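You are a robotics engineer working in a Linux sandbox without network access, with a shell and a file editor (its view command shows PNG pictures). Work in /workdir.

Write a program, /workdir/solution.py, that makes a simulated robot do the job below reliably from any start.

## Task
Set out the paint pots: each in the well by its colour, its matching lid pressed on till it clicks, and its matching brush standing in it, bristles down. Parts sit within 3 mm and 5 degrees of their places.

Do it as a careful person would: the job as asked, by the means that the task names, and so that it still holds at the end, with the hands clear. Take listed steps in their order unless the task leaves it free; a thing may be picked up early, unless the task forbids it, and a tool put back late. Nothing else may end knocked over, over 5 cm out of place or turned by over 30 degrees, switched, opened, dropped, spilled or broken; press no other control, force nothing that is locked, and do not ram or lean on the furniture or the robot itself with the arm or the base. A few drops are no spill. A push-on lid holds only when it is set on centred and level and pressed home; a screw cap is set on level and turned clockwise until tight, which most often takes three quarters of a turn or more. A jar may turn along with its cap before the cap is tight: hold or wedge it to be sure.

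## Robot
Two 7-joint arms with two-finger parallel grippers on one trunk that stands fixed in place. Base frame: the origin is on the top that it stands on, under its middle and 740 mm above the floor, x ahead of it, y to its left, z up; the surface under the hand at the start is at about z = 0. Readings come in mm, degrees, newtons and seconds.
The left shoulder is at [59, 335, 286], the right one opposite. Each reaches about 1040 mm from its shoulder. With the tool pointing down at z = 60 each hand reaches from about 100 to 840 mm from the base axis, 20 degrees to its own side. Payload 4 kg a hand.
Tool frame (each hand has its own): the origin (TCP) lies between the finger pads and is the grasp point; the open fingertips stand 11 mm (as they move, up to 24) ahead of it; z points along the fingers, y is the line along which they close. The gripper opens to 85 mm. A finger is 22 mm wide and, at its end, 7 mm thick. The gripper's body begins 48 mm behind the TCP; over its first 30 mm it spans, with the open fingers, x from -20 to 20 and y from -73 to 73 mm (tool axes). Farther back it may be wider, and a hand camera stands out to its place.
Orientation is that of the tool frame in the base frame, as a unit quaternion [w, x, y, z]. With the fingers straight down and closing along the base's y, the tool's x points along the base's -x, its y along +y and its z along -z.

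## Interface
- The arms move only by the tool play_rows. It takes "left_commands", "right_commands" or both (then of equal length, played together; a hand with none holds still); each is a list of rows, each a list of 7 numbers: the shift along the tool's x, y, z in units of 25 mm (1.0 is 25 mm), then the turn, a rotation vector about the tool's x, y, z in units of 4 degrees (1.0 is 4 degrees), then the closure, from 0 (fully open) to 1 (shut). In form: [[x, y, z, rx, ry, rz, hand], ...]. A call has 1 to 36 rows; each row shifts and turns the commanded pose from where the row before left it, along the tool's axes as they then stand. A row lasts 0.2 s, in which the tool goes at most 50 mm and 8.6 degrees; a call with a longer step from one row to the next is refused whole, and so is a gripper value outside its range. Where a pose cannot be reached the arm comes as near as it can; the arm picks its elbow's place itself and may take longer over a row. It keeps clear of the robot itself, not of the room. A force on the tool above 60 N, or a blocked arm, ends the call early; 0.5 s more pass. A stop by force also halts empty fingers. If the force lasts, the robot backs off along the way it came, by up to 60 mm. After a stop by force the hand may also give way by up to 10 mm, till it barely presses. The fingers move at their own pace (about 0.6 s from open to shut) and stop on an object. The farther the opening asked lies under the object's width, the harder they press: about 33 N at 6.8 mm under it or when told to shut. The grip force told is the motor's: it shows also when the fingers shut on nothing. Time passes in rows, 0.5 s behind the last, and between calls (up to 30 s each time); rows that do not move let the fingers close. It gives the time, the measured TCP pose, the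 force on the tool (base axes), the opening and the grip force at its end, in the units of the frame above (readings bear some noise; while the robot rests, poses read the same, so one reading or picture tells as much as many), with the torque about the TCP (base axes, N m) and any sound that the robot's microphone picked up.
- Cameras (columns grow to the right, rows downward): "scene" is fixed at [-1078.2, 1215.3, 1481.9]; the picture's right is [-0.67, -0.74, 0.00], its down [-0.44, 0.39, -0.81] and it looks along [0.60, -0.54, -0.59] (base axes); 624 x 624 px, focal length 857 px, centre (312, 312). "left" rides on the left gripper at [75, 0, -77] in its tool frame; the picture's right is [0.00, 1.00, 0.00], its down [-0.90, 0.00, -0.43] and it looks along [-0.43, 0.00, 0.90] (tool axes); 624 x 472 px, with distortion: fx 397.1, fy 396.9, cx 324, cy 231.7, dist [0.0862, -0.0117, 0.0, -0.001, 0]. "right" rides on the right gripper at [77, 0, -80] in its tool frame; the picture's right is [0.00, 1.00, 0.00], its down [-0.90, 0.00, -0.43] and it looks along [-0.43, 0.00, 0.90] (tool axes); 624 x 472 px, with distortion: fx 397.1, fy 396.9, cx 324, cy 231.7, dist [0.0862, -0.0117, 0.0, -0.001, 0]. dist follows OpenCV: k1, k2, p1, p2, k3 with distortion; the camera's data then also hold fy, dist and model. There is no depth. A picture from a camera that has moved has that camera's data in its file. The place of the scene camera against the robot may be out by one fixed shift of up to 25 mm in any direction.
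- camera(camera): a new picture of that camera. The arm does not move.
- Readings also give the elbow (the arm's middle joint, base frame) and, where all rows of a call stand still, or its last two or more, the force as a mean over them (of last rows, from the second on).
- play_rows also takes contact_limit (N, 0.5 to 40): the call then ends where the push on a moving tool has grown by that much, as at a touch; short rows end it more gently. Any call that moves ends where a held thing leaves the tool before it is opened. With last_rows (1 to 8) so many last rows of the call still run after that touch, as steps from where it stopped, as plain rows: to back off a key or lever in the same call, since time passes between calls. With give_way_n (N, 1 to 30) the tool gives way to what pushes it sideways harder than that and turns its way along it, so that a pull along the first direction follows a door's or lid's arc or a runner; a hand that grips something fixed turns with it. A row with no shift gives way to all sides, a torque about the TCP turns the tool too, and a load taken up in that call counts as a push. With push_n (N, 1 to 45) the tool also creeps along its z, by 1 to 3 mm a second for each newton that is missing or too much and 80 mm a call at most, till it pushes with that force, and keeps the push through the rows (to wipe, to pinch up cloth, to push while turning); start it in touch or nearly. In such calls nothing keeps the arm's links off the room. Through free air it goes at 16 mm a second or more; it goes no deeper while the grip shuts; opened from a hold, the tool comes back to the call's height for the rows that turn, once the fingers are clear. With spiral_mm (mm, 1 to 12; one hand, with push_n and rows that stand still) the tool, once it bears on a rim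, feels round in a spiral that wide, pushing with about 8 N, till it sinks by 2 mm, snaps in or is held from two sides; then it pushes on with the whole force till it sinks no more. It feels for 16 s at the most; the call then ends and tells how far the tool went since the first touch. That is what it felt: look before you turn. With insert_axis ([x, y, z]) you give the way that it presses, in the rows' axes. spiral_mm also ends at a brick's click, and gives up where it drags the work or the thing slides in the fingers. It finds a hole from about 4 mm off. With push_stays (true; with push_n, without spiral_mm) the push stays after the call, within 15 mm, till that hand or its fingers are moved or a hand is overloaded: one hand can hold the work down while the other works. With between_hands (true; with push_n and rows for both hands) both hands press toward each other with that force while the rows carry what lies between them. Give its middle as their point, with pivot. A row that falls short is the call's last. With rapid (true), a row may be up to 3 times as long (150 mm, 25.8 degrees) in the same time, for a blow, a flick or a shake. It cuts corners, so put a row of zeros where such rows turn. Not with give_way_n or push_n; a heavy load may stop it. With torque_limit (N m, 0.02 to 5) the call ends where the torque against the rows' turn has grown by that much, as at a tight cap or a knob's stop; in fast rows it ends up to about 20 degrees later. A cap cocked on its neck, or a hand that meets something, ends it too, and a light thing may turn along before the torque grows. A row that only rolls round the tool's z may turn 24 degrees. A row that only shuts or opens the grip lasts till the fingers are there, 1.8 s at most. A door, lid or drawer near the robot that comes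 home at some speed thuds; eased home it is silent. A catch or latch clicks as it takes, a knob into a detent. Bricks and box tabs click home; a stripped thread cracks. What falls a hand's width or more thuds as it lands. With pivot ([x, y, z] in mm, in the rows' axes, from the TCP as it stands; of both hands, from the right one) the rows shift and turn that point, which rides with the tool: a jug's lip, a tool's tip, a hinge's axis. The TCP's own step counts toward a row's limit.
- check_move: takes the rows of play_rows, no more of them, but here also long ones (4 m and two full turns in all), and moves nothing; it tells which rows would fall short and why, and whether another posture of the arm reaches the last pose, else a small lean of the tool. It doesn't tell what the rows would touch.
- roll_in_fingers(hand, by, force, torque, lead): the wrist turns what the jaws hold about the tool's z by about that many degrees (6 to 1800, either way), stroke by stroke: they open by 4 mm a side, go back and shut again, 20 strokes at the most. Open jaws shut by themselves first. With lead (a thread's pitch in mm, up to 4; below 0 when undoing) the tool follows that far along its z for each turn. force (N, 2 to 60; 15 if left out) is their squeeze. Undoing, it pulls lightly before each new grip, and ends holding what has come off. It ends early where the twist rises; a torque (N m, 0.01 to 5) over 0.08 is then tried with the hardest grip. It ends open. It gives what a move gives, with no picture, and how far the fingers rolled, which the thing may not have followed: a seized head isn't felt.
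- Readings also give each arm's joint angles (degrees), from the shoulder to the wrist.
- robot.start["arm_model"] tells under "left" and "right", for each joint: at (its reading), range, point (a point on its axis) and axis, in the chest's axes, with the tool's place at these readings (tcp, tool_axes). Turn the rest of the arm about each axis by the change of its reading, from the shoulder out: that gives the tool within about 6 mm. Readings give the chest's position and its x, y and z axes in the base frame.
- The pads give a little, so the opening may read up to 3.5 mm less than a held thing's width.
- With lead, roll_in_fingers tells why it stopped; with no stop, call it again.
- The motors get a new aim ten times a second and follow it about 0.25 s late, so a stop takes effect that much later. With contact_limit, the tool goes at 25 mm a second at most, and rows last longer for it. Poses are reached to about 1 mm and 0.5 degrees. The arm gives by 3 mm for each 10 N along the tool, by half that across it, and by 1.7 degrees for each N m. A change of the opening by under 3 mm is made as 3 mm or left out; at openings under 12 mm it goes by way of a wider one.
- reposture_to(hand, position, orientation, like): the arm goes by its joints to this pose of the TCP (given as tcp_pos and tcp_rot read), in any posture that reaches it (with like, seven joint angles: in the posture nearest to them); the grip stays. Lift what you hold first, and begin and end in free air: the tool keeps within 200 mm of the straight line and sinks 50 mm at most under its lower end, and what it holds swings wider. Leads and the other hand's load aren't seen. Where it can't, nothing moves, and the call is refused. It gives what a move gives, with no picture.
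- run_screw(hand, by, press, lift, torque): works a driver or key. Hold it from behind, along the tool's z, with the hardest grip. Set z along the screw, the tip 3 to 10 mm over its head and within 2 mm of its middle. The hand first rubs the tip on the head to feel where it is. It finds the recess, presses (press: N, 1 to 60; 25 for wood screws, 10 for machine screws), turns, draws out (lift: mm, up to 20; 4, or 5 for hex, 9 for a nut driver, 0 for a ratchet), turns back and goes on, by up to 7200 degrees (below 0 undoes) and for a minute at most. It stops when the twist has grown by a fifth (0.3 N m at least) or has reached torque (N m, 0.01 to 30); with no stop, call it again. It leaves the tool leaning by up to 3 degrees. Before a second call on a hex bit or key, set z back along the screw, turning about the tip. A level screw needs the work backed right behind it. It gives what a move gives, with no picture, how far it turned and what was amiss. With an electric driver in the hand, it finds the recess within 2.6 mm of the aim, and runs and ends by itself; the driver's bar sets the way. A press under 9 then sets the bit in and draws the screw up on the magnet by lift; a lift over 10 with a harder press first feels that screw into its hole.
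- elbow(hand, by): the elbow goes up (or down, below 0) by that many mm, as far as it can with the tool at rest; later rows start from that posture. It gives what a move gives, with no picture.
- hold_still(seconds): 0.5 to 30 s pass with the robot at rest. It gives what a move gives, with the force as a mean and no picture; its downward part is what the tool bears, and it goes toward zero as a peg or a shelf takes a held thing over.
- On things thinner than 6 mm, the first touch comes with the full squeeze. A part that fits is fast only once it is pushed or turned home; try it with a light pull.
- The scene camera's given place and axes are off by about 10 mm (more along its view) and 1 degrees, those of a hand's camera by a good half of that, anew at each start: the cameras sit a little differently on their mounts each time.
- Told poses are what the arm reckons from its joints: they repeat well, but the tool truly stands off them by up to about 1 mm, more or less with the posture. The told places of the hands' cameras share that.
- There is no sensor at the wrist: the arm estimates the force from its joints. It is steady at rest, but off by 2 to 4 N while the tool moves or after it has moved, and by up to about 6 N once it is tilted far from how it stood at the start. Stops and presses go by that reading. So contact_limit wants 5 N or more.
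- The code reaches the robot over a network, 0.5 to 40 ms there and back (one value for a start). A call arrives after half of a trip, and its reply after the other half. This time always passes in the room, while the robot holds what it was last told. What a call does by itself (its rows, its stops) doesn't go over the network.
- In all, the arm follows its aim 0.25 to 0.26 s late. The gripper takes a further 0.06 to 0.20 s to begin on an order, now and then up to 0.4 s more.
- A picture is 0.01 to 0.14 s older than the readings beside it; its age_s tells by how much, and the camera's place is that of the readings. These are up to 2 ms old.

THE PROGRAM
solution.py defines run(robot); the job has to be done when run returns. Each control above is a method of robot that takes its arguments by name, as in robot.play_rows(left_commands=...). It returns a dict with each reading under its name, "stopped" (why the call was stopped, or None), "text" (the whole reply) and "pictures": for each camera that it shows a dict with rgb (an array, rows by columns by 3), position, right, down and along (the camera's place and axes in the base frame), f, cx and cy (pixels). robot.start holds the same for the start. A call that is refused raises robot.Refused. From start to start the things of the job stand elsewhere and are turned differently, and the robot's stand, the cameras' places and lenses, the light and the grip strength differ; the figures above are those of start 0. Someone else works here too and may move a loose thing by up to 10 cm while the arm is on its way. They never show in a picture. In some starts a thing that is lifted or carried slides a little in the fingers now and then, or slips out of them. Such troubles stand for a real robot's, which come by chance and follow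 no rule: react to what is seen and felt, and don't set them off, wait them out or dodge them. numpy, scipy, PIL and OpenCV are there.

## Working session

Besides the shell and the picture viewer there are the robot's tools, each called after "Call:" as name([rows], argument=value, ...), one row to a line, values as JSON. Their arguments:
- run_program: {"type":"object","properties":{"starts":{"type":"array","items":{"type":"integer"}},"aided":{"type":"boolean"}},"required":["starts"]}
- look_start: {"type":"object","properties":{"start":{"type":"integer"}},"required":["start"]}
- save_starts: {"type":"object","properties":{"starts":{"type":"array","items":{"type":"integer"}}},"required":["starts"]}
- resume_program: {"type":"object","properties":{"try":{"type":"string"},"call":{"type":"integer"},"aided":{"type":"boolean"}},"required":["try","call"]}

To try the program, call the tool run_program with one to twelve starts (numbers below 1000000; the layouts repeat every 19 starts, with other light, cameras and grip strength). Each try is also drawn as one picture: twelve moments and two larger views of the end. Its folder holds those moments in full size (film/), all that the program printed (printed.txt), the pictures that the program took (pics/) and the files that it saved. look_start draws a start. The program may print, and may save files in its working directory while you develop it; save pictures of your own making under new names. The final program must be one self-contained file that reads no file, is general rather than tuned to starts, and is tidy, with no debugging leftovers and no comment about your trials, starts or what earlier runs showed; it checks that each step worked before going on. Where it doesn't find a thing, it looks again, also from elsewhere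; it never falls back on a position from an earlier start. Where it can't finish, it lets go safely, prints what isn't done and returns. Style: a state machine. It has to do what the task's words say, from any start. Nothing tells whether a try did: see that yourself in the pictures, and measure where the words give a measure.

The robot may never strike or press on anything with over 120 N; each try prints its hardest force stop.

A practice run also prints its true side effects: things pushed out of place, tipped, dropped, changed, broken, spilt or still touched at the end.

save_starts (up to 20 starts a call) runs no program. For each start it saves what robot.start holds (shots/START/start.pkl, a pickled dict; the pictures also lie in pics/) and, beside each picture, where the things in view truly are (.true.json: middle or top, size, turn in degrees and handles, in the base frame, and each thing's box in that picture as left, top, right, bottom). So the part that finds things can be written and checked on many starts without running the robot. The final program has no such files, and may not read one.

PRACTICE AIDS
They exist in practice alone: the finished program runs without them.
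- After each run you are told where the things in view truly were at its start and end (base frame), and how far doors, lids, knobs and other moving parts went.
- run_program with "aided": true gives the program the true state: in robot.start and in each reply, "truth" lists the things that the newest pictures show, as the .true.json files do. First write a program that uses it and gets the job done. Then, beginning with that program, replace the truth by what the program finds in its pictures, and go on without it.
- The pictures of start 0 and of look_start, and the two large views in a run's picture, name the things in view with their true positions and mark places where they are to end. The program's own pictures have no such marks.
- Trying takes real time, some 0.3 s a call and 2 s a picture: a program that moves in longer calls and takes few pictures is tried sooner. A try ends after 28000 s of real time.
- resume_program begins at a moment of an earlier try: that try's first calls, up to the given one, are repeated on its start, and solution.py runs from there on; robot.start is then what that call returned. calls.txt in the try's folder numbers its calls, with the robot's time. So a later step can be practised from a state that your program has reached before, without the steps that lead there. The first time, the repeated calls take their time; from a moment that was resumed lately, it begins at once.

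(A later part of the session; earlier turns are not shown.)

Call:
resume_program(try="runs/016_start214", call=676, aided=true)

```text
start 214: the program crashed; ended at 1139 s after 35 calls; force stops 0; side effects: none; picture: runs/017_start214/film.png
truly, at the start (base frame, mm): red paint pot middle [387.0, 145.0, 30.0], turned 162.0 degrees; red chubby brush middle [188.0, -423.0, 24.0], turned -122.0 degrees; yellow paint pot middle [237.0, 248.0, 30.0], turned -31.0 degrees; yellow chubby brush middle [267.0, -295.0, 24.0], turned -122.0 degrees; green paint pot middle [247.0, 365.0, 30.0], turned 46.0 degrees; green chubby brush middle [214.0, -380.0, 24.0], turned -122.0 degrees; blue chubby brush middle [240.0, -339.0, 24.0], turned -122.0 degrees; red funnel lid middle [384.0, -9.0, 28.0], turned -113.0 degrees; yellow funnel lid middle [384.0, -142.0, 28.0], turned 6.0 degrees; green funnel lid middle [493.0, 61.0, 20.0], turned -139.0 degrees; blue funnel lid middle [476.0, -71.0, 28.0], turned -35.0 degrees; leaflet middle [666.0, -146.0, 133.0], turned -91.0 degrees; lid block middle [430.0, -80.0, 19.0], turned -90.0 degrees; brush rest middle [227.0, -359.0, 13.0], turned -122.0 degrees
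truly, at the end (base frame, mm): red paint pot middle [310.0, 40.0, 38.0], turned 20.0 degrees; red chubby brush middle [310.0, 41.0, 98.0], turned -43.0 degrees; yellow paint pot middle [310.0, -40.0, 38.0], turned -12.0 degrees; yellow chubby brush middle [310.0, -41.0, 98.0], turned 125.0 degrees; green paint pot middle [310.0, -120.0, 38.0], turned 66.0 degrees; green chubby brush middle [312.0, -121.0, 98.0], turned 89.0 degrees; blue paint pot middle [310.0, -200.0, 38.0], turned 98.0 degrees; blue chubby brush middle [241.0, -336.0, 24.0], turned -122.0 degrees; red funnel lid middle [310.0, 40.0, 50.0], turned -103.0 degrees; yellow funnel lid middle [310.0, -40.0, 50.0], turned -16.0 degrees; green funnel lid middle [310.0, -120.0, 50.0], turned -156.0 degrees; blue funnel lid middle [310.0, -200.0, 50.0], turned -46.0 degrees; lid block middle [431.0, -80.0, 19.0], turned -90.0 degrees; brush rest middle [229.0, -356.0, 13.0], turned -122.0 degrees; leaflet middle [666.0, -146.0, 133.0], turned -91.0 degrees
Traceback (most recent call last):
  File "solution.py", line 1962, in run
    try: _main(job)
         ~~~~~^^^^^
  File "solution.py", line 1951, in _main
    def _main(job): job.run()
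                    ~~~~~~~^^
  File "solution.py", line 1404, in run
    state = getattr(self, state.name.lower())()
  File "solution.py", line 2006, in stand
    b.grip(h,40); b.move(h,c,R); b.grip(h,20); b.slide(h,c+R[:,1]*(8+1*(i%2))*_rng.choice([-1,1]),step=12); b.grip(h,60); b.move(h,p)
    ~~~~~~^^^^^^
  File "solution.py", line 1992, in _grip
    _seq.append(f"{STEPS} foot{f['foot'][:2]} top{f['top'][:2]}")
                               ~^^^^^^^^
KeyError: "local variable ''foot'' is not defined"
```

```bash
cd /workdir; cat dev/s6_job.py
```

```text
# ---------------------------------------------------------------- the job

# Points on the table that each hand looks at to map it (y toward the hand's own side).
MAP_POINTS = ((110, 130), (210, 400), (430, 330), (520, 60), (700, 300), (290, 0))
TRAY_VIEWS = ((380, 95), (340, 165), (240, -130), (230, 150), (230, 25))       # distance and yaw
ENTRY = {"pot": 26.0, "lid": 15.0, "brush": 67.0}       # the height over its place at which a part is lined up
SLACK = {"pot": 9.0, "lid": 4.5, "brush": 15.0}         # stopped this short of its place, it is in its seat
SHORT = {"pot": [0.0], "lid": [0.0], "brush": [0.0, 12.0, 24.0]}    # heights over its place to let it go at
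LAID = {"pot": [(31, 0), (27, 90)], "lid": [(24, 0), (24, 60)], "brush": [(18, 90)]}    # heights and tilts to lay it aside at
TRIES = 6               # for each part
STEPS = (9, 13)
SEEN = 0.65             # the share of an outline that has to be borne out
PRESS_HOLD = Hold(22.5, -fingertip(38), 0, 38, 38, 42)      # the fingertips on a lid's flat ring
STAND_HOLD = Hold(52, 0, 0, 11, 9, 52)                      # the fingers round the end of a standing brush


class State(Enum):
    CALIBRATE = auto()
    MAP = auto()
    CHOOSE = auto()
    SEARCH = auto()
    FIND = auto()
    PICK = auto()
    CARRY = auto()
    INSERT = auto()
    RELEASE = auto()
    PRESS = auto()
    STAND = auto()
    CHECK = auto()
    LAY = auto()
    RECOVER = auto()
    REVIEW = auto()
    END = auto()


FINISH = {"pot": State.CHECK, "lid": State.PRESS, "brush": State.STAND}     # what follows once a part is in its seat


def name(key):
    return f"{key[1]} {key[0]}" if key else "table"


def in_seat(kind, pose, home):
    """Whether a part is so near its place that it need not be taken again."""
    along = -36.0 if kind == "brush" else 0.0           # where a brush passes through the lid
    offset = pose.at(along) - home.at(along)
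    return np.linalg.norm(offset[:2]) < (6 if kind == "brush" else 3) and abs(offset[2]) < 4 and pose.tilt() < (12 if kind == "brush" else 5)


def in_place(kind, pose, home):
    """Whether a part is as it should end.  A brush shows its lean best at its top."""
    return in_seat(kind, pose, home) and (kind != "brush" or np.linalg.norm((pose.at(80) - home.centre)[:2]) < 3.6)


class Job:
    """The state machine.  Each state is the method of its name, and returns the next state."""

    def __init__(self, robot):
        self.scene = Scene()
        self.body = Body(robot, self.scene)
        self.key = self.plan = self.hand = self.witness = None
        self.survey, self.views = [], []        # the latest pictures of the table, and of the part in work
        self.fumbles = 0                        # setbacks since the part in work was taken
        self.clicked = set()
        self.tries, self.alarms, self.presses, self.visits = Counter(), Counter(), Counter(), Counter()
        self.calibrated = False

    def run(self):
        state = State.CALIBRATE
        while state is not State.END and self.visits[State.RECOVER] < 60:
            self.visits[state] += 1
            try:
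                state = getattr(self, state.name.lower())()
            except Setback as setback:
                print(f"{state.name.lower()} {name(self.key)}: {setback}")
                state = State.RECOVER
        self.end()

    # ------------------------------------------------------------ getting to know the table

    def calibrate(self):
        """Finds the tray, and from it how each hand's camera sits."""
        body, scene = self.body, self.scene
        for hand in HANDS:
            body.slide(hand, np.r_[body.pose(hand)[0][:2], 360.0], step=30)
        places = []
        for hand in HANDS:
            side = body.arms[hand].side
            body.stow(other_hand(hand))
            for x, y in ((290, 0), (290, 140), (290, -140), (420, 0), (170, 0)):
                picture = body.look(hand, (x, y, 0) if scene.tray is None else on_table(scene.tray, UP), 450, (0, 12, 25), 30 * side)
                if picture and find_tray(picture, scene):
                    break
            else:
                raise Setback("the tray is not in sight")
            pictures = [picture]
            for distance, yaw in TRAY_VIEWS:
                picture = body.look(hand, on_table(scene.tray, (-10, 0, TRAY_TOP)), distance, (0, 12, 25), yaw * side)
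                if picture:
                    pictures.append(picture)
                    agreement = calibrate(pictures, scene, [20, 20, 3])
            if len(pictures) < 4 or agreement.min() < 0.5:
                raise Setback(f"the {hand} camera's pictures of the tray do not agree")
            places.append(scene.tray)
        scene.tray, self.calibrated = np.mean(places, axis=0), True
        return State.MAP

    def map(self):
        """Looks over the whole table, and notes the furniture and the loose parts."""
        body, scene, pictures = self.body, self.scene, []
        for hand in sorted(HANDS, key=body.is_stowed):
            body.stow(other_hand(hand))
            pictures += [body.look(hand, (x, y * body.arms[hand].side, 0), 480) for x, y in MAP_POINTS]
        self.survey = [picture for picture in pictures if picture]
        find_furniture(self.survey, scene)
        for place in (scene.rest, scene.block):
            if place is not None:
                self.survey += self.look_at(on_table(place, (0, 0, 30)), 400)
        if any(place is None for place in (scene.rest, scene.block, scene.leaflet)):
            self.look_further()
        find_furniture(self.survey, scene)
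        loose = [key for key in product(KINDS, COLOURS) if key not in scene.done]
        for key in loose:
            scene.parts.pop(key, None)
        for least in (0.85, SEEN - 0.1):
            for key in [key for key in loose if key not in scene.parts]:
                pose, score = self.best_pose(key, self.survey)
                if score > least:
                    scene.parts[key] = pose
        return State.CHOOSE

    def look_further(self):
        """Adds pictures of the whole table from other places."""
        for y, x in product((560, 190, -190, -560), (120, 360, 600)):
            target = np.array([x, y, 0.0]) + self.body.rng.uniform(-50, 50, 3) * [1, 1, 0]
            self.survey += self.look_at(target, 430, slants=(25, 12, 38, 0), unlike=[p.axes[2] for p in nearest(self.survey, target)[:1]])

    def look_at(self, target, distance, **options):
        """A list with a picture of a point, by the nearer hand if it can; empty if neither can."""
        for hand in sorted(HANDS, key=lambda h: -self.body.arms[h].side * target[1] + 100 * self.body.is_stowed(h)):
            self.body.stow(other_hand(hand))
            picture = self.body.look(hand, target, distance, **options)
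            if picture:
                return [picture]
        return []

    def view_part(self, point):
        """Adds a close picture of the part in work, from a new direction."""
        self.views += self.look_at(point, 270, slants=(25, 12, 38, 0), without=[(kind, self.key[1]) for kind in KINDS],
                                   unlike=[picture.axes[2] for picture in self.views])

    def best_pose(self, key, pictures):
        """Where the pictures show a part, on the table or in its seat, and how well."""
        found = locate(key, pictures, self.scene)
        if found[1] < 0.85 and self.tries[key]:
            pose, score = seated(key, pictures, self.scene)
            if score > found[1] and in_seat(key[0], pose, self.scene.home(key)):
                return pose, score
        return found

    def alarmed(self, picture):
        """Whether a picture calls for a new map.  One part's turn gives rise to two at the most."""
        if self.alarms[self.key] >= 2 or not shows_change(picture, self.scene):
            return False
        self.alarms[self.key] += 1
        self.tries[self.key] -= 1
        print("something on the table has moved")
        return True

    # ------------------------------------------------------------ finding a part and taking it

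    def choose(self):
        """All pots come first, then the lids, then the brushes.  A part that gave trouble waits its turn."""
        done = self.scene.done
        for below, kind in zip((None,) + KINDS, KINDS):
            ready = [(kind, colour) for colour in COLOURS if (kind, colour) not in done
                     and self.tries[kind, colour] < TRIES and (below is None or (below, colour) in done)]
            if ready:
                self.key = min(ready, key=lambda key: self.tries[key] // 3)
                self.tries[self.key] += 1
                return State.FIND if self.key in self.scene.parts else State.SEARCH
        return State.REVIEW

    def search(self):
        """Looks for a part that is not on the map, however it lies, wherever its colour shows."""
        scene, key = self.scene, self.key
        for further in (False, True):
            if further:
                self.look_further()
            for point in traces(key, self.survey, scene)[:3]:
                self.views = []
                for _ in range(3):
                    self.view_part(point)
                pose, score = max(self.best_pose(key, self.views), locate(key, self.views, scene, True), key=lambda found: found[1])
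                if score > SEEN:
                    scene.parts[key] = pose
                    return State.FIND
        self.tries[key] += 1
        raise Setback("it is not in sight")

    def find(self):
        """Looks closely at the part, and plans its move."""
        scene, key = self.scene, self.key
        self.views, self.witness = [], None
        for _ in range(3):
            known = scene.parts[key]
            self.view_part(known.centre)
            pose, score = self.best_pose(key, self.views)
            if score > SEEN:
                scene.parts[key] = settled(key[0], pose)
                if np.linalg.norm(pose.centre - known.centre) < 5:
                    break
        else:
            raise Setback("it is not where it was seen")
        if self.alarmed(self.views[-1]):
            return State.MAP
        if in_seat(key[0], pose, scene.home(key)) and self.presses[key] < 2:
            return FINISH[key[0]]
        self.plan = self.plan_home(scene.parts[key]) or self.plan_aside()
        if self.plan is None:
            raise Setback("no grasp takes it to its place")
        self.hand = self.plan.hand
        return State.PICK

    def solids_for(self, hand):
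        """What a hand has to keep clear of as it works at the part."""
        return self.scene.room() + self.scene.things([self.key]) + self.body.arms[other_hand(hand)].solids(STOWED)

    def plan_home(self, pose, limit=np.inf):
        kind, home = self.key[0], self.scene.home(self.key)
        targets = [(home.raised(height), height / 8) for height in SHORT[kind]]
        return plan_move(self.body.arms, {hand: self.solids_for(hand) for hand in HANDS}, kind, HOLDS[kind], pose, targets, limit)

    def free_places(self):
        """Poses in which the part can be laid down, with room round it, on either side of the table."""
        x, y = grid(np.arange(180.0, 560.0, 20.0), np.arange(-460.0, 461.0, 20.0))
        spots = np.c_[x, y, np.full(len(x), 20.0)]
        solids = self.solids_for("left")[1:] + [self.body.arms["left"].column]
        merit = distance_to(solids, spots, 170.0) - 0.15 * np.hypot(x - 380, np.abs(y) - 200) - 1000 * ~self.scene.on_top(spots, 110)
        best = [np.argmax(merit - 1000 * (side * y < 0)) for side in (1, -1)]
        return [Pose(np.array([x[k], y[k], height]), turn(UP, yaw) @ turn([0, 1, 0], tilt) @ UP)
                for height, tilt in LAID[self.key[0]] for k in best for yaw in (range(0, 360, 30) if tilt else [0])]

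    def plan_aside(self):
        """A move that lays the part on the table so that a second one can take it to its place."""
        kind, onward = self.key[0], [(pose, self.plan_home(pose, 9.0)) for pose in self.free_places()]
        plan = plan_move(self.body.arms, {hand: self.solids_for(hand) for hand in HANDS}, kind, HOLDS[kind] + SPARE_HOLDS[kind],
                         self.scene.parts[self.key], [(pose, plan.cost) for pose, plan in onward if plan])
        return plan and replace(plan, aside=True)

    def pick(self):
        body, scene, key, plan, hand = self.body, self.scene, self.key, self.plan, self.hand
        body.stow(other_hand(hand))
        body.travel(hand, plan.pick.hover_angles, plan.pick.hover, plan.pick.axes)
        body.grip(hand, plan.hold.opening)
        picture, known = body.picture(hand), scene.parts[key]
        if self.alarmed(picture):
            return State.MAP
        pose, score = measure(key, known, self.views + [picture], scene.things([key]), [4, 4, 3, 3, 3], 12)
        if score < SEEN or np.linalg.norm(pose.centre - known.centre) > 6:
            raise Setback("it is not where it was seen")
        pose = scene.parts[key] = settled(key[0], pose)
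        axes = swing(known.axis, pose.axis) @ plan.pick.axes
        position = pose.centre - axes @ plan.held.centre
        body.move(hand, position - BACK_OFF * axes[:, 2], axes)
        body.slide(hand, position, axes, step=5, contact_limit=7)
        if np.linalg.norm(body.pose(hand)[0] - position) > 3:
            body.let_go(hand, plan.hold.opening)
            raise Setback("the fingers met something on their way to it")
        body.grip(hand, plan.hold.squeeze)
        if not body.holds(hand) or abs(body.opening(hand) - plan.hold.width) > 7:
            body.let_go(hand, plan.hold.opening)
            raise Setback("the fingers did not get it")
        held = scene.parts.pop(key).seen_from(*body.pose(hand))
        body.load[hand] = key, Pose(held.centre * [1, 0, 1], unit(held.axis * [1, 0, 1]))
        self.fumbles, self.presses[key], body.clicked = 0, 0, False
        body.rise(hand)
        if not body.holds(hand):
            raise Setback("it did not come up with the hand")
        return State.LAY if plan.aside else State.CARRY

    # ------------------------------------------------------------ setting it in its place

    def carried(self):
        return self.body.load[self.hand][1].carried_to(*self.body.pose(self.hand))

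    def take_over(self, targets):
        """Takes the held part to above the handiest of the targets.  Returns that and the way to it."""
        body, hand = self.body, self.hand
        held, here, solids = body.load[hand][1], body.angles(hand), self.solids_for(hand)
        ways = [(way.cost + effort(here, way.lifted_angles) + target.tilt() / 30, target, way) for target in targets
                for way in reaches(body.arms[hand], self.key[0], self.plan.hold, held, target, solids)]
        if not ways:
            raise Setback("it cannot be set down as it is held")
        _, target, way = min(ways, key=lambda choice: choice[0])
        body.stow(other_hand(hand))
        body.travel(hand, way.lifted_angles, way.lifted, way.axes)
        return target, way

    def carry(self):
        """Takes the part to above its place, and measures how it sits in the fingers."""
        for _ in range(3):
            before = self.body.load[self.hand][1]
            _, way = self.take_over([self.plan.target])
            if self.key[0] == "brush":
                self.post_witness(way)
            self.inspect()
            held = self.body.load[self.hand][1]
            if np.linalg.norm(held.centre - before.centre) < 6 and angle(held.axis, before.axis) < 6:
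                break
        return State.INSERT

    def post_witness(self, way):
        """Sets the other hand where its camera sees the brush's tip and the lid, across the fingers."""
        body, arm = self.body, self.body.arms[self.hand]
        low = arm.follow(way.lifted_angles[None], way.position[None], way.axes[None])[0]
        back = arm.follow(low[None], way.hover[None], way.axes[None])[0]
        ahead = np.cross(UP, way.axes[:, 1])
        picture = body.look(other_hand(self.hand), self.scene.well(self.key[1], 95), 260, (55, 45, 65),
                            unlike=[side * ahead - 0.7 * UP for side in (-1, 1)], without=[("lid", self.key[1])],
                            avoid=arm.solids(low) + arm.solids(back))
        self.witness = other_hand(self.hand) if picture else None

    def inspect(self):
        """Measures, against the tray, where the held part is, and notes how it sits in the fingers."""
        body, scene, key, hand = self.body, self.scene, self.key, self.hand
        if not body.holds(hand):
            raise Setback("it has slipped out of the fingers")
        expected, (tcp, tool), best = self.carried(), body.pose(hand), (None, 0.0)
        pictures = [body.picture(viewer) for viewer in (hand, self.witness) if viewer]
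        for picture in pictures:
            picture.arms = []
            register(picture, scene, scene.things() + part_solids(key[0], expected))
        squeeze = max(1 - body.opening(hand) / self.plan.hold.width, 0) if key[0] == "lid" else 0.0
        for pivot, drop in product((0, 10, -10, 22, -22, 40, -40), (0, 7, 14)):
            grip, swung = tcp - self.plan.hold.depth * tool[:, 2], turn(tool[:, 1], pivot)
            guess = Pose(grip + swung @ (expected.centre - grip), swung @ expected.axis).raised(-drop)
            found = measure(key, guess, pictures, scene.things(), [3, 3, 3, 5, 1], 16, tool[:, 1], squeeze)
            best = max(best, found, key=lambda result: result[1])
            if best[1] > 0.7:
                break
        if best[1] < 0.5:
            raise Setback("it cannot be made out in the fingers")
        body.load[hand] = key, best[0].seen_from(tcp, tool)

    def bring(self, wanted):
        """The pose of the tool that puts the held part at the wanted pose."""
        held, axes = self.body.load[self.hand][1], self.body.pose(self.hand)[1]
        axes = swing(axes @ held.axis, wanted.axis) @ axes
        return wanted.centre - axes @ held.centre, axes

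    def insert(self):
        """Lines the part up just over its seat, and lowers it in by feel."""
        body, key, hand, target = self.body, self.key, self.hand, self.plan.target
        over = self.scene.home(key).raised(ENTRY[key[0]])
        for _ in range(4):
            body.move(hand, *self.bring(over), step=10, contact_limit=8)
            self.inspect()
            if np.linalg.norm(self.carried().centre - over.centre) < 2 and self.carried().tilt() < 2.5:
                break
        body.move(hand, *self.bring(over.raised(-3)))
        body.slide(hand, *self.bring(target.raised(-0.5 if key[0] == "brush" else -2)), step=4, contact_limit=6)
        if body.holds(hand) and self.carried().centre[2] > target.centre[2] + SLACK[key[0]]:
            axis = body.pose(hand)[1].T @ -UP
            body.rows(hand, np.zeros((3, 6)), push_n=9, spiral_mm=4, insert_axis=axis.tolist())
            body.slide(hand, body.pose(hand)[0] + (target.centre[2] - self.carried().centre[2]) * UP, step=4, contact_limit=6)
        if not body.holds(hand):
            raise Setback("it has slipped out of the fingers")
        if self.carried().centre[2] > target.centre[2] + SLACK[key[0]]:
            raise Setback("it does not go in")
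        return State.RELEASE

    def release(self):
        body, key = self.body, self.key
        self.scene.parts[key] = self.scene.home(key)
        body.let_go(self.hand, self.plan.hold.opening)
        if self.witness:
            body.stow(self.witness)
        if key[0] == "lid" and body.clicked:
            self.clicked.add(key)
        self.views = [body.picture(self.hand)] if key[0] == "pot" else []
        return FINISH[key[0]]

    def hover(self, hold, height, closing=0 * UP):
        """Takes a hand, fingers down, over the part in its seat, and adds a picture of the part.

        The fingers are to close along the level direction closing, if one is given.  Returns the part's
        pose, and the pose of the tool that has the hold at the height over the part's place.
        """
        body, scene, key = self.body, self.scene, self.key
        ways = [(way.cost + 3 * effort(body.angles(hand), way.hover_angles) + 30 * abs(way.axes[:, 0] @ closing), hand, way)
                for hand in HANDS for way in reaches(body.arms[hand], key[0], hold, held_pose(hold, 0),
                                                     scene.home(key).raised(height), self.solids_for(hand))]
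        if not ways:
            raise Setback("no hand gets over it")
        _, self.hand, way = min(ways, key=lambda choice: choice[0])
        body.stow(other_hand(self.hand))
        body.travel(self.hand, way.hover_angles, way.hover, way.axes)
        body.grip(self.hand, max(body.aim[self.hand], 52))
        self.views.append(body.picture(self.hand))
        shift = register(self.views[-1], scene, scene.part_solids())
        pose, score = seated(key, self.views, scene)
        if score < 0.5 or not in_seat(key[0], pose, scene.home(key)):
            raise Setback("it does not sit centred and level in its place")
        return pose, way.position - shift, way.axes

    def press(self):
        """Presses the lid home with the fingertips, straight from above, until it clicks."""
        body, key, self.views = self.body, self.key, []
        if key not in self.clicked:
            self.presses[key] += 1
            _, position, axes = self.hover(PRESS_HOLD, 5)
            hand, body.clicked = self.hand, False
            body.grip(hand, PRESS_HOLD.squeeze)
            body.move(hand, position, axes)
            body.slide(hand, position - 12 * UP, step=3, contact_limit=6)
            for force in (22, 34, 45):
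                if not body.clicked:
                    body.rows(hand, np.zeros((8, 6)), push_n=force)
            body.let_go(hand, PRESS_HOLD.opening)
            if not body.clicked:
                raise Setback("it did not click")
            self.clicked.add(key)
            self.views = [body.picture(hand)]
        return State.CHECK

    def stand(self):
        """Sets a leaning brush upright: the fingers close on it along its lean, and ease off again."""
        body, scene, key = self.body, self.scene, self.key
        home, clear = scene.home(key), 27.0
        for _ in range(8):
            self.views = []
            pose, _, axes = self.hover(STAND_HOLD, clear)
            if not in_place("brush", pose, home):
                pose, _, _ = self.hover(STAND_HOLD, clear, axes[:, 0])
            if in_place("brush", pose, home):
                scene.parts[key] = pose
                scene.done.add(key)
                return State.CHOOSE
            pose, position, axes = self.hover(STAND_HOLD, clear, unit(pose.axis * [1, 1, 0]))
            hand, lean = self.hand, unit(pose.axis * [1, 1, 0])
            foot, top = ((pose.at(along) - home.centre) * [1, 1, 0] for along in (-80, 80))
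            position = position + unit(foot) * min(np.linalg.norm(foot), 1.2)
            axes = swing(axes[:, 1], lean * np.sign(axes[:, 1] @ lean)) @ axes
            body.move(hand, position + BACK_OFF * UP, axes)
            body.grip(hand, min(2 * np.linalg.norm(top) + 20, 70))
            body.move(hand, position - clear * UP, axes, step=8, contact_limit=6)
            for opening in STEPS:
                body.grip(hand, opening)
            body.let_go(hand, STAND_HOLD.opening)
            body.move(hand, position + BACK_OFF * UP)
        raise Setback("it does not stay upright")

    def is_home(self, key):
        """Whether the latest pictures show a part in its place."""
        pose, score = seated(key, self.views, self.scene)
        return score > 0.5 and in_place(key[0], pose, self.scene.home(key))

    def check(self):
        scene, key = self.scene, self.key
        for _ in range(3):
            for picture in self.views[-1:]:
                register(picture, scene, scene.part_solids())
            if self.is_home(key):
                scene.parts[key] = scene.home(key)
                scene.done.add(key)
                return State.CHOOSE
            self.view_part(scene.home(key).centre)
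        raise Setback("it is not seen in its place")

    # ------------------------------------------------------------ when things go wrong, and the end

    def lay(self):
        """Lays the held part on the table, to be taken anew."""
        body, hand = self.body, self.hand
        self.witness = None
        target, _ = self.take_over([self.plan.target] if self.plan.aside and not self.fumbles else self.free_places())
        with suppress(Setback):
            self.inspect()
            body.move(hand, *self.bring(target.raised(40)), contact_limit=8)
        self.scene.parts[self.key] = self.set_down(hand)
        self.tries[self.key] -= self.plan.aside and self.visits[State.LAY] < 8
        return State.CHOOSE

    def set_down(self, hand):
        """Lowers what a hand holds until it meets something, and lets it go.  Returns where it was left."""
        body = self.body
        body.slide(hand, body.pose(hand)[0] * [1, 1, 0], step=5, contact_limit=6)
        pose = self.carried()
        body.let_go(hand, self.plan.hold.opening)
        return pose

    def recover(self):
        """A part that is still in the fingers gets a second try and is then laid down; else all is mapped anew."""
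        body, hand = self.body, self.hand
        if not self.calibrated:
            return State.CALIBRATE if self.visits[State.CALIBRATE] < 3 else State.END
        if hand and body.load[hand] and body.holds(hand):
            self.fumbles += 1
            if self.fumbles < 4:
                body.rise(hand)
                return State.CARRY if self.fumbles == 1 and not self.plan.aside else State.LAY
            self.set_down(hand)
        for hand in HANDS:
            body.load[hand] = None
            body.rise(hand)
        return State.MAP

    def review(self):
        """Looks at all that was set out once more.  What is not in its place goes back into work."""
        scene, self.views = self.scene, []
        for y in (90, 90, -90, -90):
            self.views += self.look_at(on_table(scene.tray, (0, y, 90)), 330, slants=(45, 38, 55, 25), without=list(scene.done),
                                       unlike=[picture.axes[2] for picture in self.views[-1:]])
        for picture in self.views:
            register(picture, scene, scene.part_solids())
        amiss = {key for key in scene.done if not self.is_home(key)}
        for key in amiss:
            print(f"the {name(key)} is not in its place any more")
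        scene.done -= amiss
        return State.CHOOSE if amiss and self.visits[State.REVIEW] < 4 else State.END

    def end(self):
        body = self.body
        for hand in sorted(HANDS, key=lambda h: not body.load[h]):
            with suppress(Setback):
                if body.load[hand]:
                    self.set_down(hand)
                body.stow(hand)
        undone = [name(key) for key in product(KINDS, COLOURS) if key not in self.scene.done]
        print("Not done: " + ", ".join(undone) if undone else "All four paint pots are set out.")


def run(robot):
    Job(robot).run()
```

```bash
cd /workdir; cat dev/s5_body.py; cat dev/dbg.py; cat dev/res.py | cut -c1-300; cat dev/snap.py; cat dev/build.sh
```

```text
# ---------------------------------------------------------------- the robot

class Setback(Exception):
    """A step did not go as planned; the state machine looks again and starts the step anew."""


class NoWay(Setback):
    """An arm found no way to where it was to go."""


class Body:
    """The robot's readings, and its moves, which are checked against what is known of the scene."""

    def __init__(self, robot, scene):
        self.robot, self.scene = robot, scene
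        self.readings = dict(robot.start)
        self.arms = {hand: Arm(robot.start, hand) for hand in HANDS}
        self.aim = {hand: FULL_OPENING for hand in HANDS}       # the opening that was last asked for
        self.goal = {hand: None for hand in HANDS}              # the pose that was last asked for
        self.load = {hand: None for hand in HANDS}              # (key, pose in the tool's axes)
        self.cameras = {hand: Camera() for hand in HANDS}
        self.clicked = False                                    # whether a click was heard since this was cleared
        self.rng = np.random.default_rng(0)

    def call(self, control, **arguments):
        try:
            self.readings.update(getattr(self.robot, control)(**arguments))
        except self.robot.Refused as refusal:
            raise NoWay(f"{control} was refused: {refusal}") from refusal
        self.clicked |= any(sound in self.readings["text"] for sound in ("snap", "click"))

    def pose(self, hand):
        w, x, y, z = self.readings[hand + "_tcp_rot"]
        return np.array(self.readings[hand + "_tcp_pos"], float), Rotation.from_quat([x, y, z, w]).as_matrix()

    def angles(self, hand):
        return np.array(self.readings[hand + "_joint angles"], float)

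    def opening(self, hand):
        return self.readings[hand + "_gripper_width"]

    def force(self, hand):
        return np.array(self.readings[hand + "_ft_force"], float)

    def holds(self, hand):
        return self.readings[hand + "_grip_force"] > 3 and self.opening(hand) > 5

    def other_arm(self, hand):
        other = other_hand(hand)
        return self.arms[other].solids(self.angles(other))

    def obstacles(self, hand):
        """Everything that a travelling hand has to keep clear of."""
        carried = [self.load[hand][0]] if self.load[hand] else []
        swaying = [Cylinder(pose.centre, pose.at(88), 16) for key, pose in self.scene.parts.items() if key[0] == "brush" and pose.tilt() < 20]
        return self.scene.room(TRAVEL_HEIGHT) + self.scene.things(without=carried) + swaying + self.other_arm(hand)

    def spheres(self, hand):
        spheres = hand_spheres(self.opening(hand))
        if self.load[hand]:
            (kind, _), held = self.load[hand]
            spheres = np.vstack([spheres, load_spheres(kind, held)])
        return spheres

    def rows(self, hand, rows, **options):
        """Plays rows of (shift, turn) in mm and degrees.  Tells whether they ran to their end."""
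        commands = [[*map(float, np.r_[row[:3] / 25, row[3:] / 4]), 1 - self.aim[hand] / FULL_OPENING] for row in rows]
        self.call("play_rows", **{hand + "_commands": commands}, **options)
        if self.readings["stopped"] or "push_n" in options:
            self.goal[hand] = None
        return not self.readings["stopped"]

    def grip(self, hand, opening):
        self.aim[hand] = opening
        self.rows(hand, np.zeros((1, 6)))

    def slide(self, hand, position, axes=None, step=15.0, **options):
        """Moves the TCP in a straight line.  Tells whether it got there."""
        here, now = self.pose(hand)
        if self.goal[hand] and np.linalg.norm(self.goal[hand][0] - here) < 2:
            here, now = self.goal[hand]
        self.goal[hand] = position, now if axes is None else axes
        twist = Rotation.from_matrix(now.T @ self.goal[hand][1]).as_rotvec(degrees=True)
        count = int(min(max(np.linalg.norm(position - here) / step, np.linalg.norm(twist) / 4), 35)) + 1
        frames = now @ turn(twist, np.arange(count) / count)
        ran = self.rows(hand, np.c_[(position - here) @ frames, np.tile(twist, (count, 1))] / count, **options)
        return ran and np.linalg.norm(self.pose(hand)[0] - position) < 3

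    def move(self, hand, position, axes=None, **options):
        """A slide that has to get there."""
        if not self.slide(hand, position, axes, **options):
            raise Setback(f"the {hand} hand fell short of its aim: {self.readings['stopped'] or 'out of reach'}")

    def rise(self, hand):
        """Lifts a hand, with what it holds, straight up to the travel height."""
        for _ in range(3):
            position, axes = self.pose(hand)
            height = rise_needed(position[None], axes[None], self.spheres(hand))[0]
            if height < 3 or self.slide(hand, position + height * UP):
                return

    def let_go(self, hand, opening):
        """Opens the fingers and draws them back."""
        self.load[hand] = None
        self.grip(hand, opening)
        position, axes = self.pose(hand)
        self.slide(hand, position - BACK_OFF * axes[:, 2])
        self.rise(hand)

    def leg(self, hand, angles, position, axes):
        """Moves an arm by its joints.  Tells whether the robot took the order."""
        x, y, z, w = Rotation.from_matrix(axes).as_quat().tolist()
        try:
            self.call("reposture_to", hand=hand, position=position.tolist(), orientation=[w, x, y, z], like=angles.tolist())
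        except NoWay:
            return False
        self.goal[hand] = position, axes
        if self.readings["stopped"]:
            raise Setback(f"the {hand} arm was stopped: {self.readings['stopped']}")
        return True

    def travel(self, hand, goal, position=None, axes=None):
        """Takes an arm to a posture along a free path; position and axes fix its last pose exactly."""
        arm = self.arms[hand]
        for longest in (150, 60, 25):
            now = self.angles(hand)
            path = find_path(arm, now, goal, self.spheres(hand), self.obstacles(hand), self.rng)
            if path is None:
                continue
            stops = [stop for a, b in zip([now] + path, path) for stop in short_legs(arm, a, b, longest)]
            tcp, tool, _, _ = arm.forward(np.array(stops))
            if position is not None:
                tcp[-1], tool[-1] = position, axes
            if all(self.leg(hand, *stop) for stop in zip(stops, tcp, tool)):
                return
        raise NoWay(f"no free path for the {hand} arm")

    def is_stowed(self, hand):
        return np.abs(self.angles(hand) - STOWED).max() <= 5

    def stow(self, hand):
        """Takes an arm up and out of the way, after the other one if that hinders it."""
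        try:
            if not self.is_stowed(hand):
                self.travel(hand, STOWED)
        except NoWay:
            self.travel(other_hand(hand), STOWED)
            self.travel(hand, STOWED)

    def picture(self, hand):
        self.call("hold_still", seconds=0.5)
        shot = self.robot.camera(camera=hand)["pictures"][hand]
        arms = self.other_arm(hand) + self.arms[hand].solids(self.angles(hand))[:2]
        return Picture(shot, self.cameras[hand], *self.pose(hand), self.opening(hand), arms)

    def look(self, hand, target, distance, slants=(0, 12, 25, 38), yaw=None, unlike=(), without=(), avoid=()):
        """Takes a picture of a point (None if the hand finds no place for that).

        yaw is the wanted turn of the hand, unlike are directions of view to keep away from, without
        the parts that may be at the point, and avoid further solids to keep clear of.
        """
        target = np.array(target, float)
        angles, direction, yaws, cost = viewpoints(self.arms[hand], target, distance, self.obstacles(hand) + list(avoid), slants)
        screens = self.scene.room()[1:] + self.scene.things(without) + self.other_arm(hand) + [self.arms[hand].column]
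        cost = cost + 2 * effort(angles, self.angles(hand)) + np.abs(angle(direction, -UP) - slants[0]) / 20
        cost += 5 * ~in_sight(target - distance * direction, target - 20 * direction, screens)
        if yaw is not None:
            cost += np.abs((yaws - yaw + 180) % 360 - 180) / 8
        for other in unlike:
            cost += np.maximum(45 - angle(direction, other), 0) / 5
        for k in np.argsort(cost)[:3]:
            try:
                self.travel(hand, angles[k])
            except NoWay:
                continue
            if self.aim[hand] != FULL_OPENING:
                self.grip(hand, FULL_OPENING)
            return self.picture(hand)
        return None


def other_hand(hand):
    return HANDS[1 - HANDS.index(hand)]
# ---- development logging only
import pickle,time,traceback,sys
_LOG=open('log.txt','w'); _shots=[]; _job=[None]
def L(*a): print(*a,file=_LOG,flush=True)
np.set_printoptions(precision=1,suppress=True,linewidth=200)
_NAME={'pot':'paint pot','lid':'funnel lid','brush':'chubby brush'}
_truth={}
def _tr(r):
    for t in (r.get('truth') or []):
        if isinstance(t,dict) and 'name' in t: _truth[t['name']]=t
def _wrap(cls,name,after):
    f=getattr(cls,name)
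    def g(self,*a,**k):
        r=f(self,*a,**k); after(self,r,*a,**k); return r
    setattr(cls,name,g)
_n=[0]
def _call(self,r,control,**k):
    _n[0]+=1; R=self.readings; h=k.get('hand') or ('left' if 'left_commands' in k else 'right' if 'right_commands' in k else None)
    if control=='hold_still': return
    extra=[l for l in R['text'].split('\n') if any(w in l for w in ('heard','reach','felt','spiral','sank','slid','left the'))]
    L(f"  #{_n[0]} t{R['clock']:.0f} {control[:4]} {h[0]}",{a:b for a,b in k.items() if a in('contact_limit','push_n','spiral_mm','give_way_n')} or '',self.pose(h)[0],'F',self.force(h),'w',self.opening(h),R[h+'_grip_force'],R['stopped'] or '',*extra)
_wrap(Body,'call',_call)
class _Rob:
    def __init__(s,r): s.r=r; s.start=r.start; s.Refused=r.Refused
    def __getattr__(s,n): return getattr(s.r,n)
    def camera(s,camera):
        r=s.r.camera(camera=camera); _n[0]+=1; _truth.clear(); _tr(r); s.last=r; return r
def _pic(self,p,hand):
    p.n=_n[0]; _shots.append(dict(n=p.n,hand=hand,shot=self.robot.last['pictures'][hand],pose=(p.tcp,p.tool),opening=p.opening,error=p.camera.error.copy(),grey=p.camera.grey,truth=dict(_truth),angles={h:self.angles(h) for h in HANDS}))
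    _shots[-1]['shot']={k:v for k,v in _shots[-1]['shot'].items() if k!='rgb'}
    p.truth=dict(_truth)
_wrap(Body,'picture',_pic)
_measure=measure; _mlog=[]
def measure(key,pose,pictures,*a,**k):
    r=_measure(key,pose,pictures,*a,**k); who=sys._getframe(1).f_code.co_name
    up=[sys._getframe(i).f_code.co_name for i in (2,3)]
    if 'map' not in up and pictures and (r[1]>.5 or who not in('locate','inspect','seated')) and not (who=='locate' and 'search' in up and r[1]<.65):
        t=pictures[-1].truth.get(key[1]+' '+_NAME[key[0]])
        L(f'   {who} {key} pics',[p.n for p in pictures],'at',r[0].centre,'ax',np.round(r[0].axis*57.3,1),'moved',r[0].centre-pose.centre,f'{angle(r[0].axis,pose.axis):.1f} score {r[1]:.2f}',*(['ERR',r[0].centre-t['centre'],'tilt',t['tilt']] if t else []))
        _mlog.append((who,key,pose,r,[(p.n,p.position) for p in pictures]))
    return r
_register=register
def register(p,*a):
    r=_register(p,*a); L('   register',p.n,r); return r
_sc=shows_change
def shows_change(p,s):
    r=_sc(p,s)
    if r: L('   CHANGE in',p.n)
    return r
_snaps=[]; _RESUME=None
def _enc(o):
    if isinstance(o,(Pose,Plan,Reach,Hold,Scene,Camera)): return ('@',type(o).__name__,_enc(dict(o.__dict__)))
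    if isinstance(o,np.ndarray): return o.copy()
    if isinstance(o,(Counter,set)): return o.copy()
    if isinstance(o,(list,tuple)): return type(o)(_enc(x) for x in o)
    if isinstance(o,dict): return {k:_enc(v) for k,v in o.items()}
    return o
def _dec(o):
    if isinstance(o,tuple) and len(o)==3 and isinstance(o[0],str) and o[0]=='@':
        r=object.__new__(globals()[o[1]]); r.__dict__.update(_dec(o[2])); return r
    if isinstance(o,Counter): return o
    if isinstance(o,(list,tuple)): return type(o)(_dec(x) for x in o)
    if isinstance(o,dict): return {k:_dec(v) for k,v in o.items()}
    return o
def _snap(j,state):
    b=j.body
    return dict(n=_n[0],state=state,key=j.key,clock=b.readings['clock'],job=_enc({k:v for k,v in j.__dict__.items() if k not in('body','views','survey','visits')}),
                body=_enc({k:v for k,v in b.__dict__.items() if k in('aim','goal','load','cameras','clicked')}),readings={k:v for k,v in b.readings.items() if k not in('pictures','truth')})
for _s in State:
    if _s is not State.END:
        def _mk(f,n):
            def g(self):
                L(n.upper(),self.key if n not in('choose',) else '',f'cpu {time.process_time():.0f}')
                _snaps.append(_snap(self,n))
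                try: r=f(self)
                except Setback as e: L('  SETBACK',e); raise
                if n=='calibrate': L(self.scene.tray,[c.error for c in self.body.cameras.values()])
                if n=='map': L(self.scene.table.ravel(),self.scene.block,self.scene.rest,self.scene.leaflet,{k[1][0]+k[0]:(np.round(p.centre).tolist(),int(p.tilt())) for k,p in self.scene.parts.items() if k not in self.scene.done})
                if n=='find' and r is State.PICK: p=self.plan; L('   plan',p.hand,p.hold.along,p.hold.depth,'lean',np.round(np.degrees(np.arctan2(p.held.axis[0],-p.held.axis[2]))),'cost',round(p.cost,1),'to',p.target.centre)
                return r
            return g
        setattr(Job,_s.name.lower(),_mk(getattr(Job,_s.name.lower()),_s.name.lower()))
def _main(job): job.run()
def run(robot):
    rob=_Rob(robot)
    if _RESUME:
        import base64,zlib
        s=pickle.loads(zlib.decompress(base64.b64decode(_RESUME))); rob.start={**s['readings'],**robot.start}; _n[0]=s['n']
        L('RESUME',s['state'],s['key'],s['clock'],robot.start.get('clock'))
    job=_job[0]=Job(rob)
    if _RESUME:
        job.__dict__.update(_dec(s['job'])); job.body.__dict__.update(_dec(s['body'])); job.body.scene=job.scene
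        job.calibrate=lambda: (job.__dict__.pop('calibrate'),State[s['state'].upper()])[1]
    try: _main(job)
    finally:
        def plain(o):
            if isinstance(o,Pose): return {'centre':o.centre,'axis':o.axis}
            if isinstance(o,(list,tuple)): return type(o)(plain(x) for x in o)
            if isinstance(o,dict): return {k:plain(v) for k,v in o.items()}
            return o
        pickle.dump(plain(dict(shots=_shots,mlog=_mlog,scene=job.scene.__dict__)),open('dbg.pkl','wb')); pickle.dump(_snaps,open('snaps.pkl','wb'))
_lg=Body.let_go
def _let(self,hand,opening):
    _lg(self,hand,opening); j=_job[0]
    if j.key[0]=='brush':
        r=self.robot.hold_still(seconds=0.5); _n[0]+=1; T={t.get('name'):t for t in r.get('truth') or []}
        t,p=T.get(j.key[1]+' chubby brush'),T.get(j.key[1]+' funnel lid')
        if t and p: L('   AFTER','stand' if opening==52 else 'release',f"{int(t['centre'][0]-p['centre'][0])},{int(t['centre'][1]-p['centre'][1])}t{t['tilt']}")
Body.let_go=_let
_RESUME='eJzVOWl4FFW2nR3CoggoKAPlyMPgJJ10N0kaEKsg0YIEg0BABJJMdaeS6qTTlVRVExZHQCaBYIkRmhlEnoLiAgM8ZJ4MoliN4EMHcGMTBCUgSJQvoDI8xIHMuUs1nQXCPPjBq4/KvXXPfu45557bzIpevLKvBT9/CCToEb7Aoysj9RhVEzQxoMcpolcUVJhFlYrTAnqMS/GrEozFiij6AtUwc3tld2mA52p/daBHjyqRXQHEKkZ1iz6gjOAAayyeo+VoTRGA050+f1n5NGuBW1ZEa5nfq3kEBQM
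# snap.py RUN            list snapshots;  snap.py RUN n [state]  write dev/res.py for resuming at call n
import sys,glob,pickle,zlib,base64
d=sorted(glob.glob('/workdir/runs/'+sys.argv[1]+'*'))[-1]; S=pickle.load(open(d+'/snaps.pkl','rb'))
if len(sys.argv)==2: print(' | '.join(f"{s['n']} {s['state']} {s['key'][1][0]+s['key'][0] if s['key'] else ''}" for s in S if s['state'] in('find','release','lay','recover','review')))
else:
    s=[s for s in S if s['n']==int(sys.argv[2]) and (len(sys.argv)<4 or s['state']==sys.argv[3])][-1]
    open('/workdir/dev/res.py','w').write('_RESUME='+repr(base64.b64encode(zlib.compress(pickle.dumps(s))).decode())+'\n')
    print(d,s['n'],s['state'],s['key'],s['clock']); print([l.strip() for l in open(d+'/calls.txt') if abs(int(l.split()[0])-s['n'])<2])
#!/bin/bash
# usage: build.sh [extra dev files appended]
cd /workdir
python3 - "$@" <<'P'
import sys,glob
fs=sorted(glob.glob('dev/s[0-9]_*.py'))+sys.argv[1:]
open('solution.py','w').write('\n\n\n'.join(open(f).read().strip('\n') for f in fs)+'\n')
open('dev/lib.py','w').write('\n\n\n'.join(open(f).read().strip('\n') for f in sorted(glob.glob('dev/s[0-9]_*.py')))+'\n')
P
python3 -c "import ast;ast.parse(open('/workdir/solution.py').read())"; wc -l solution.py
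```

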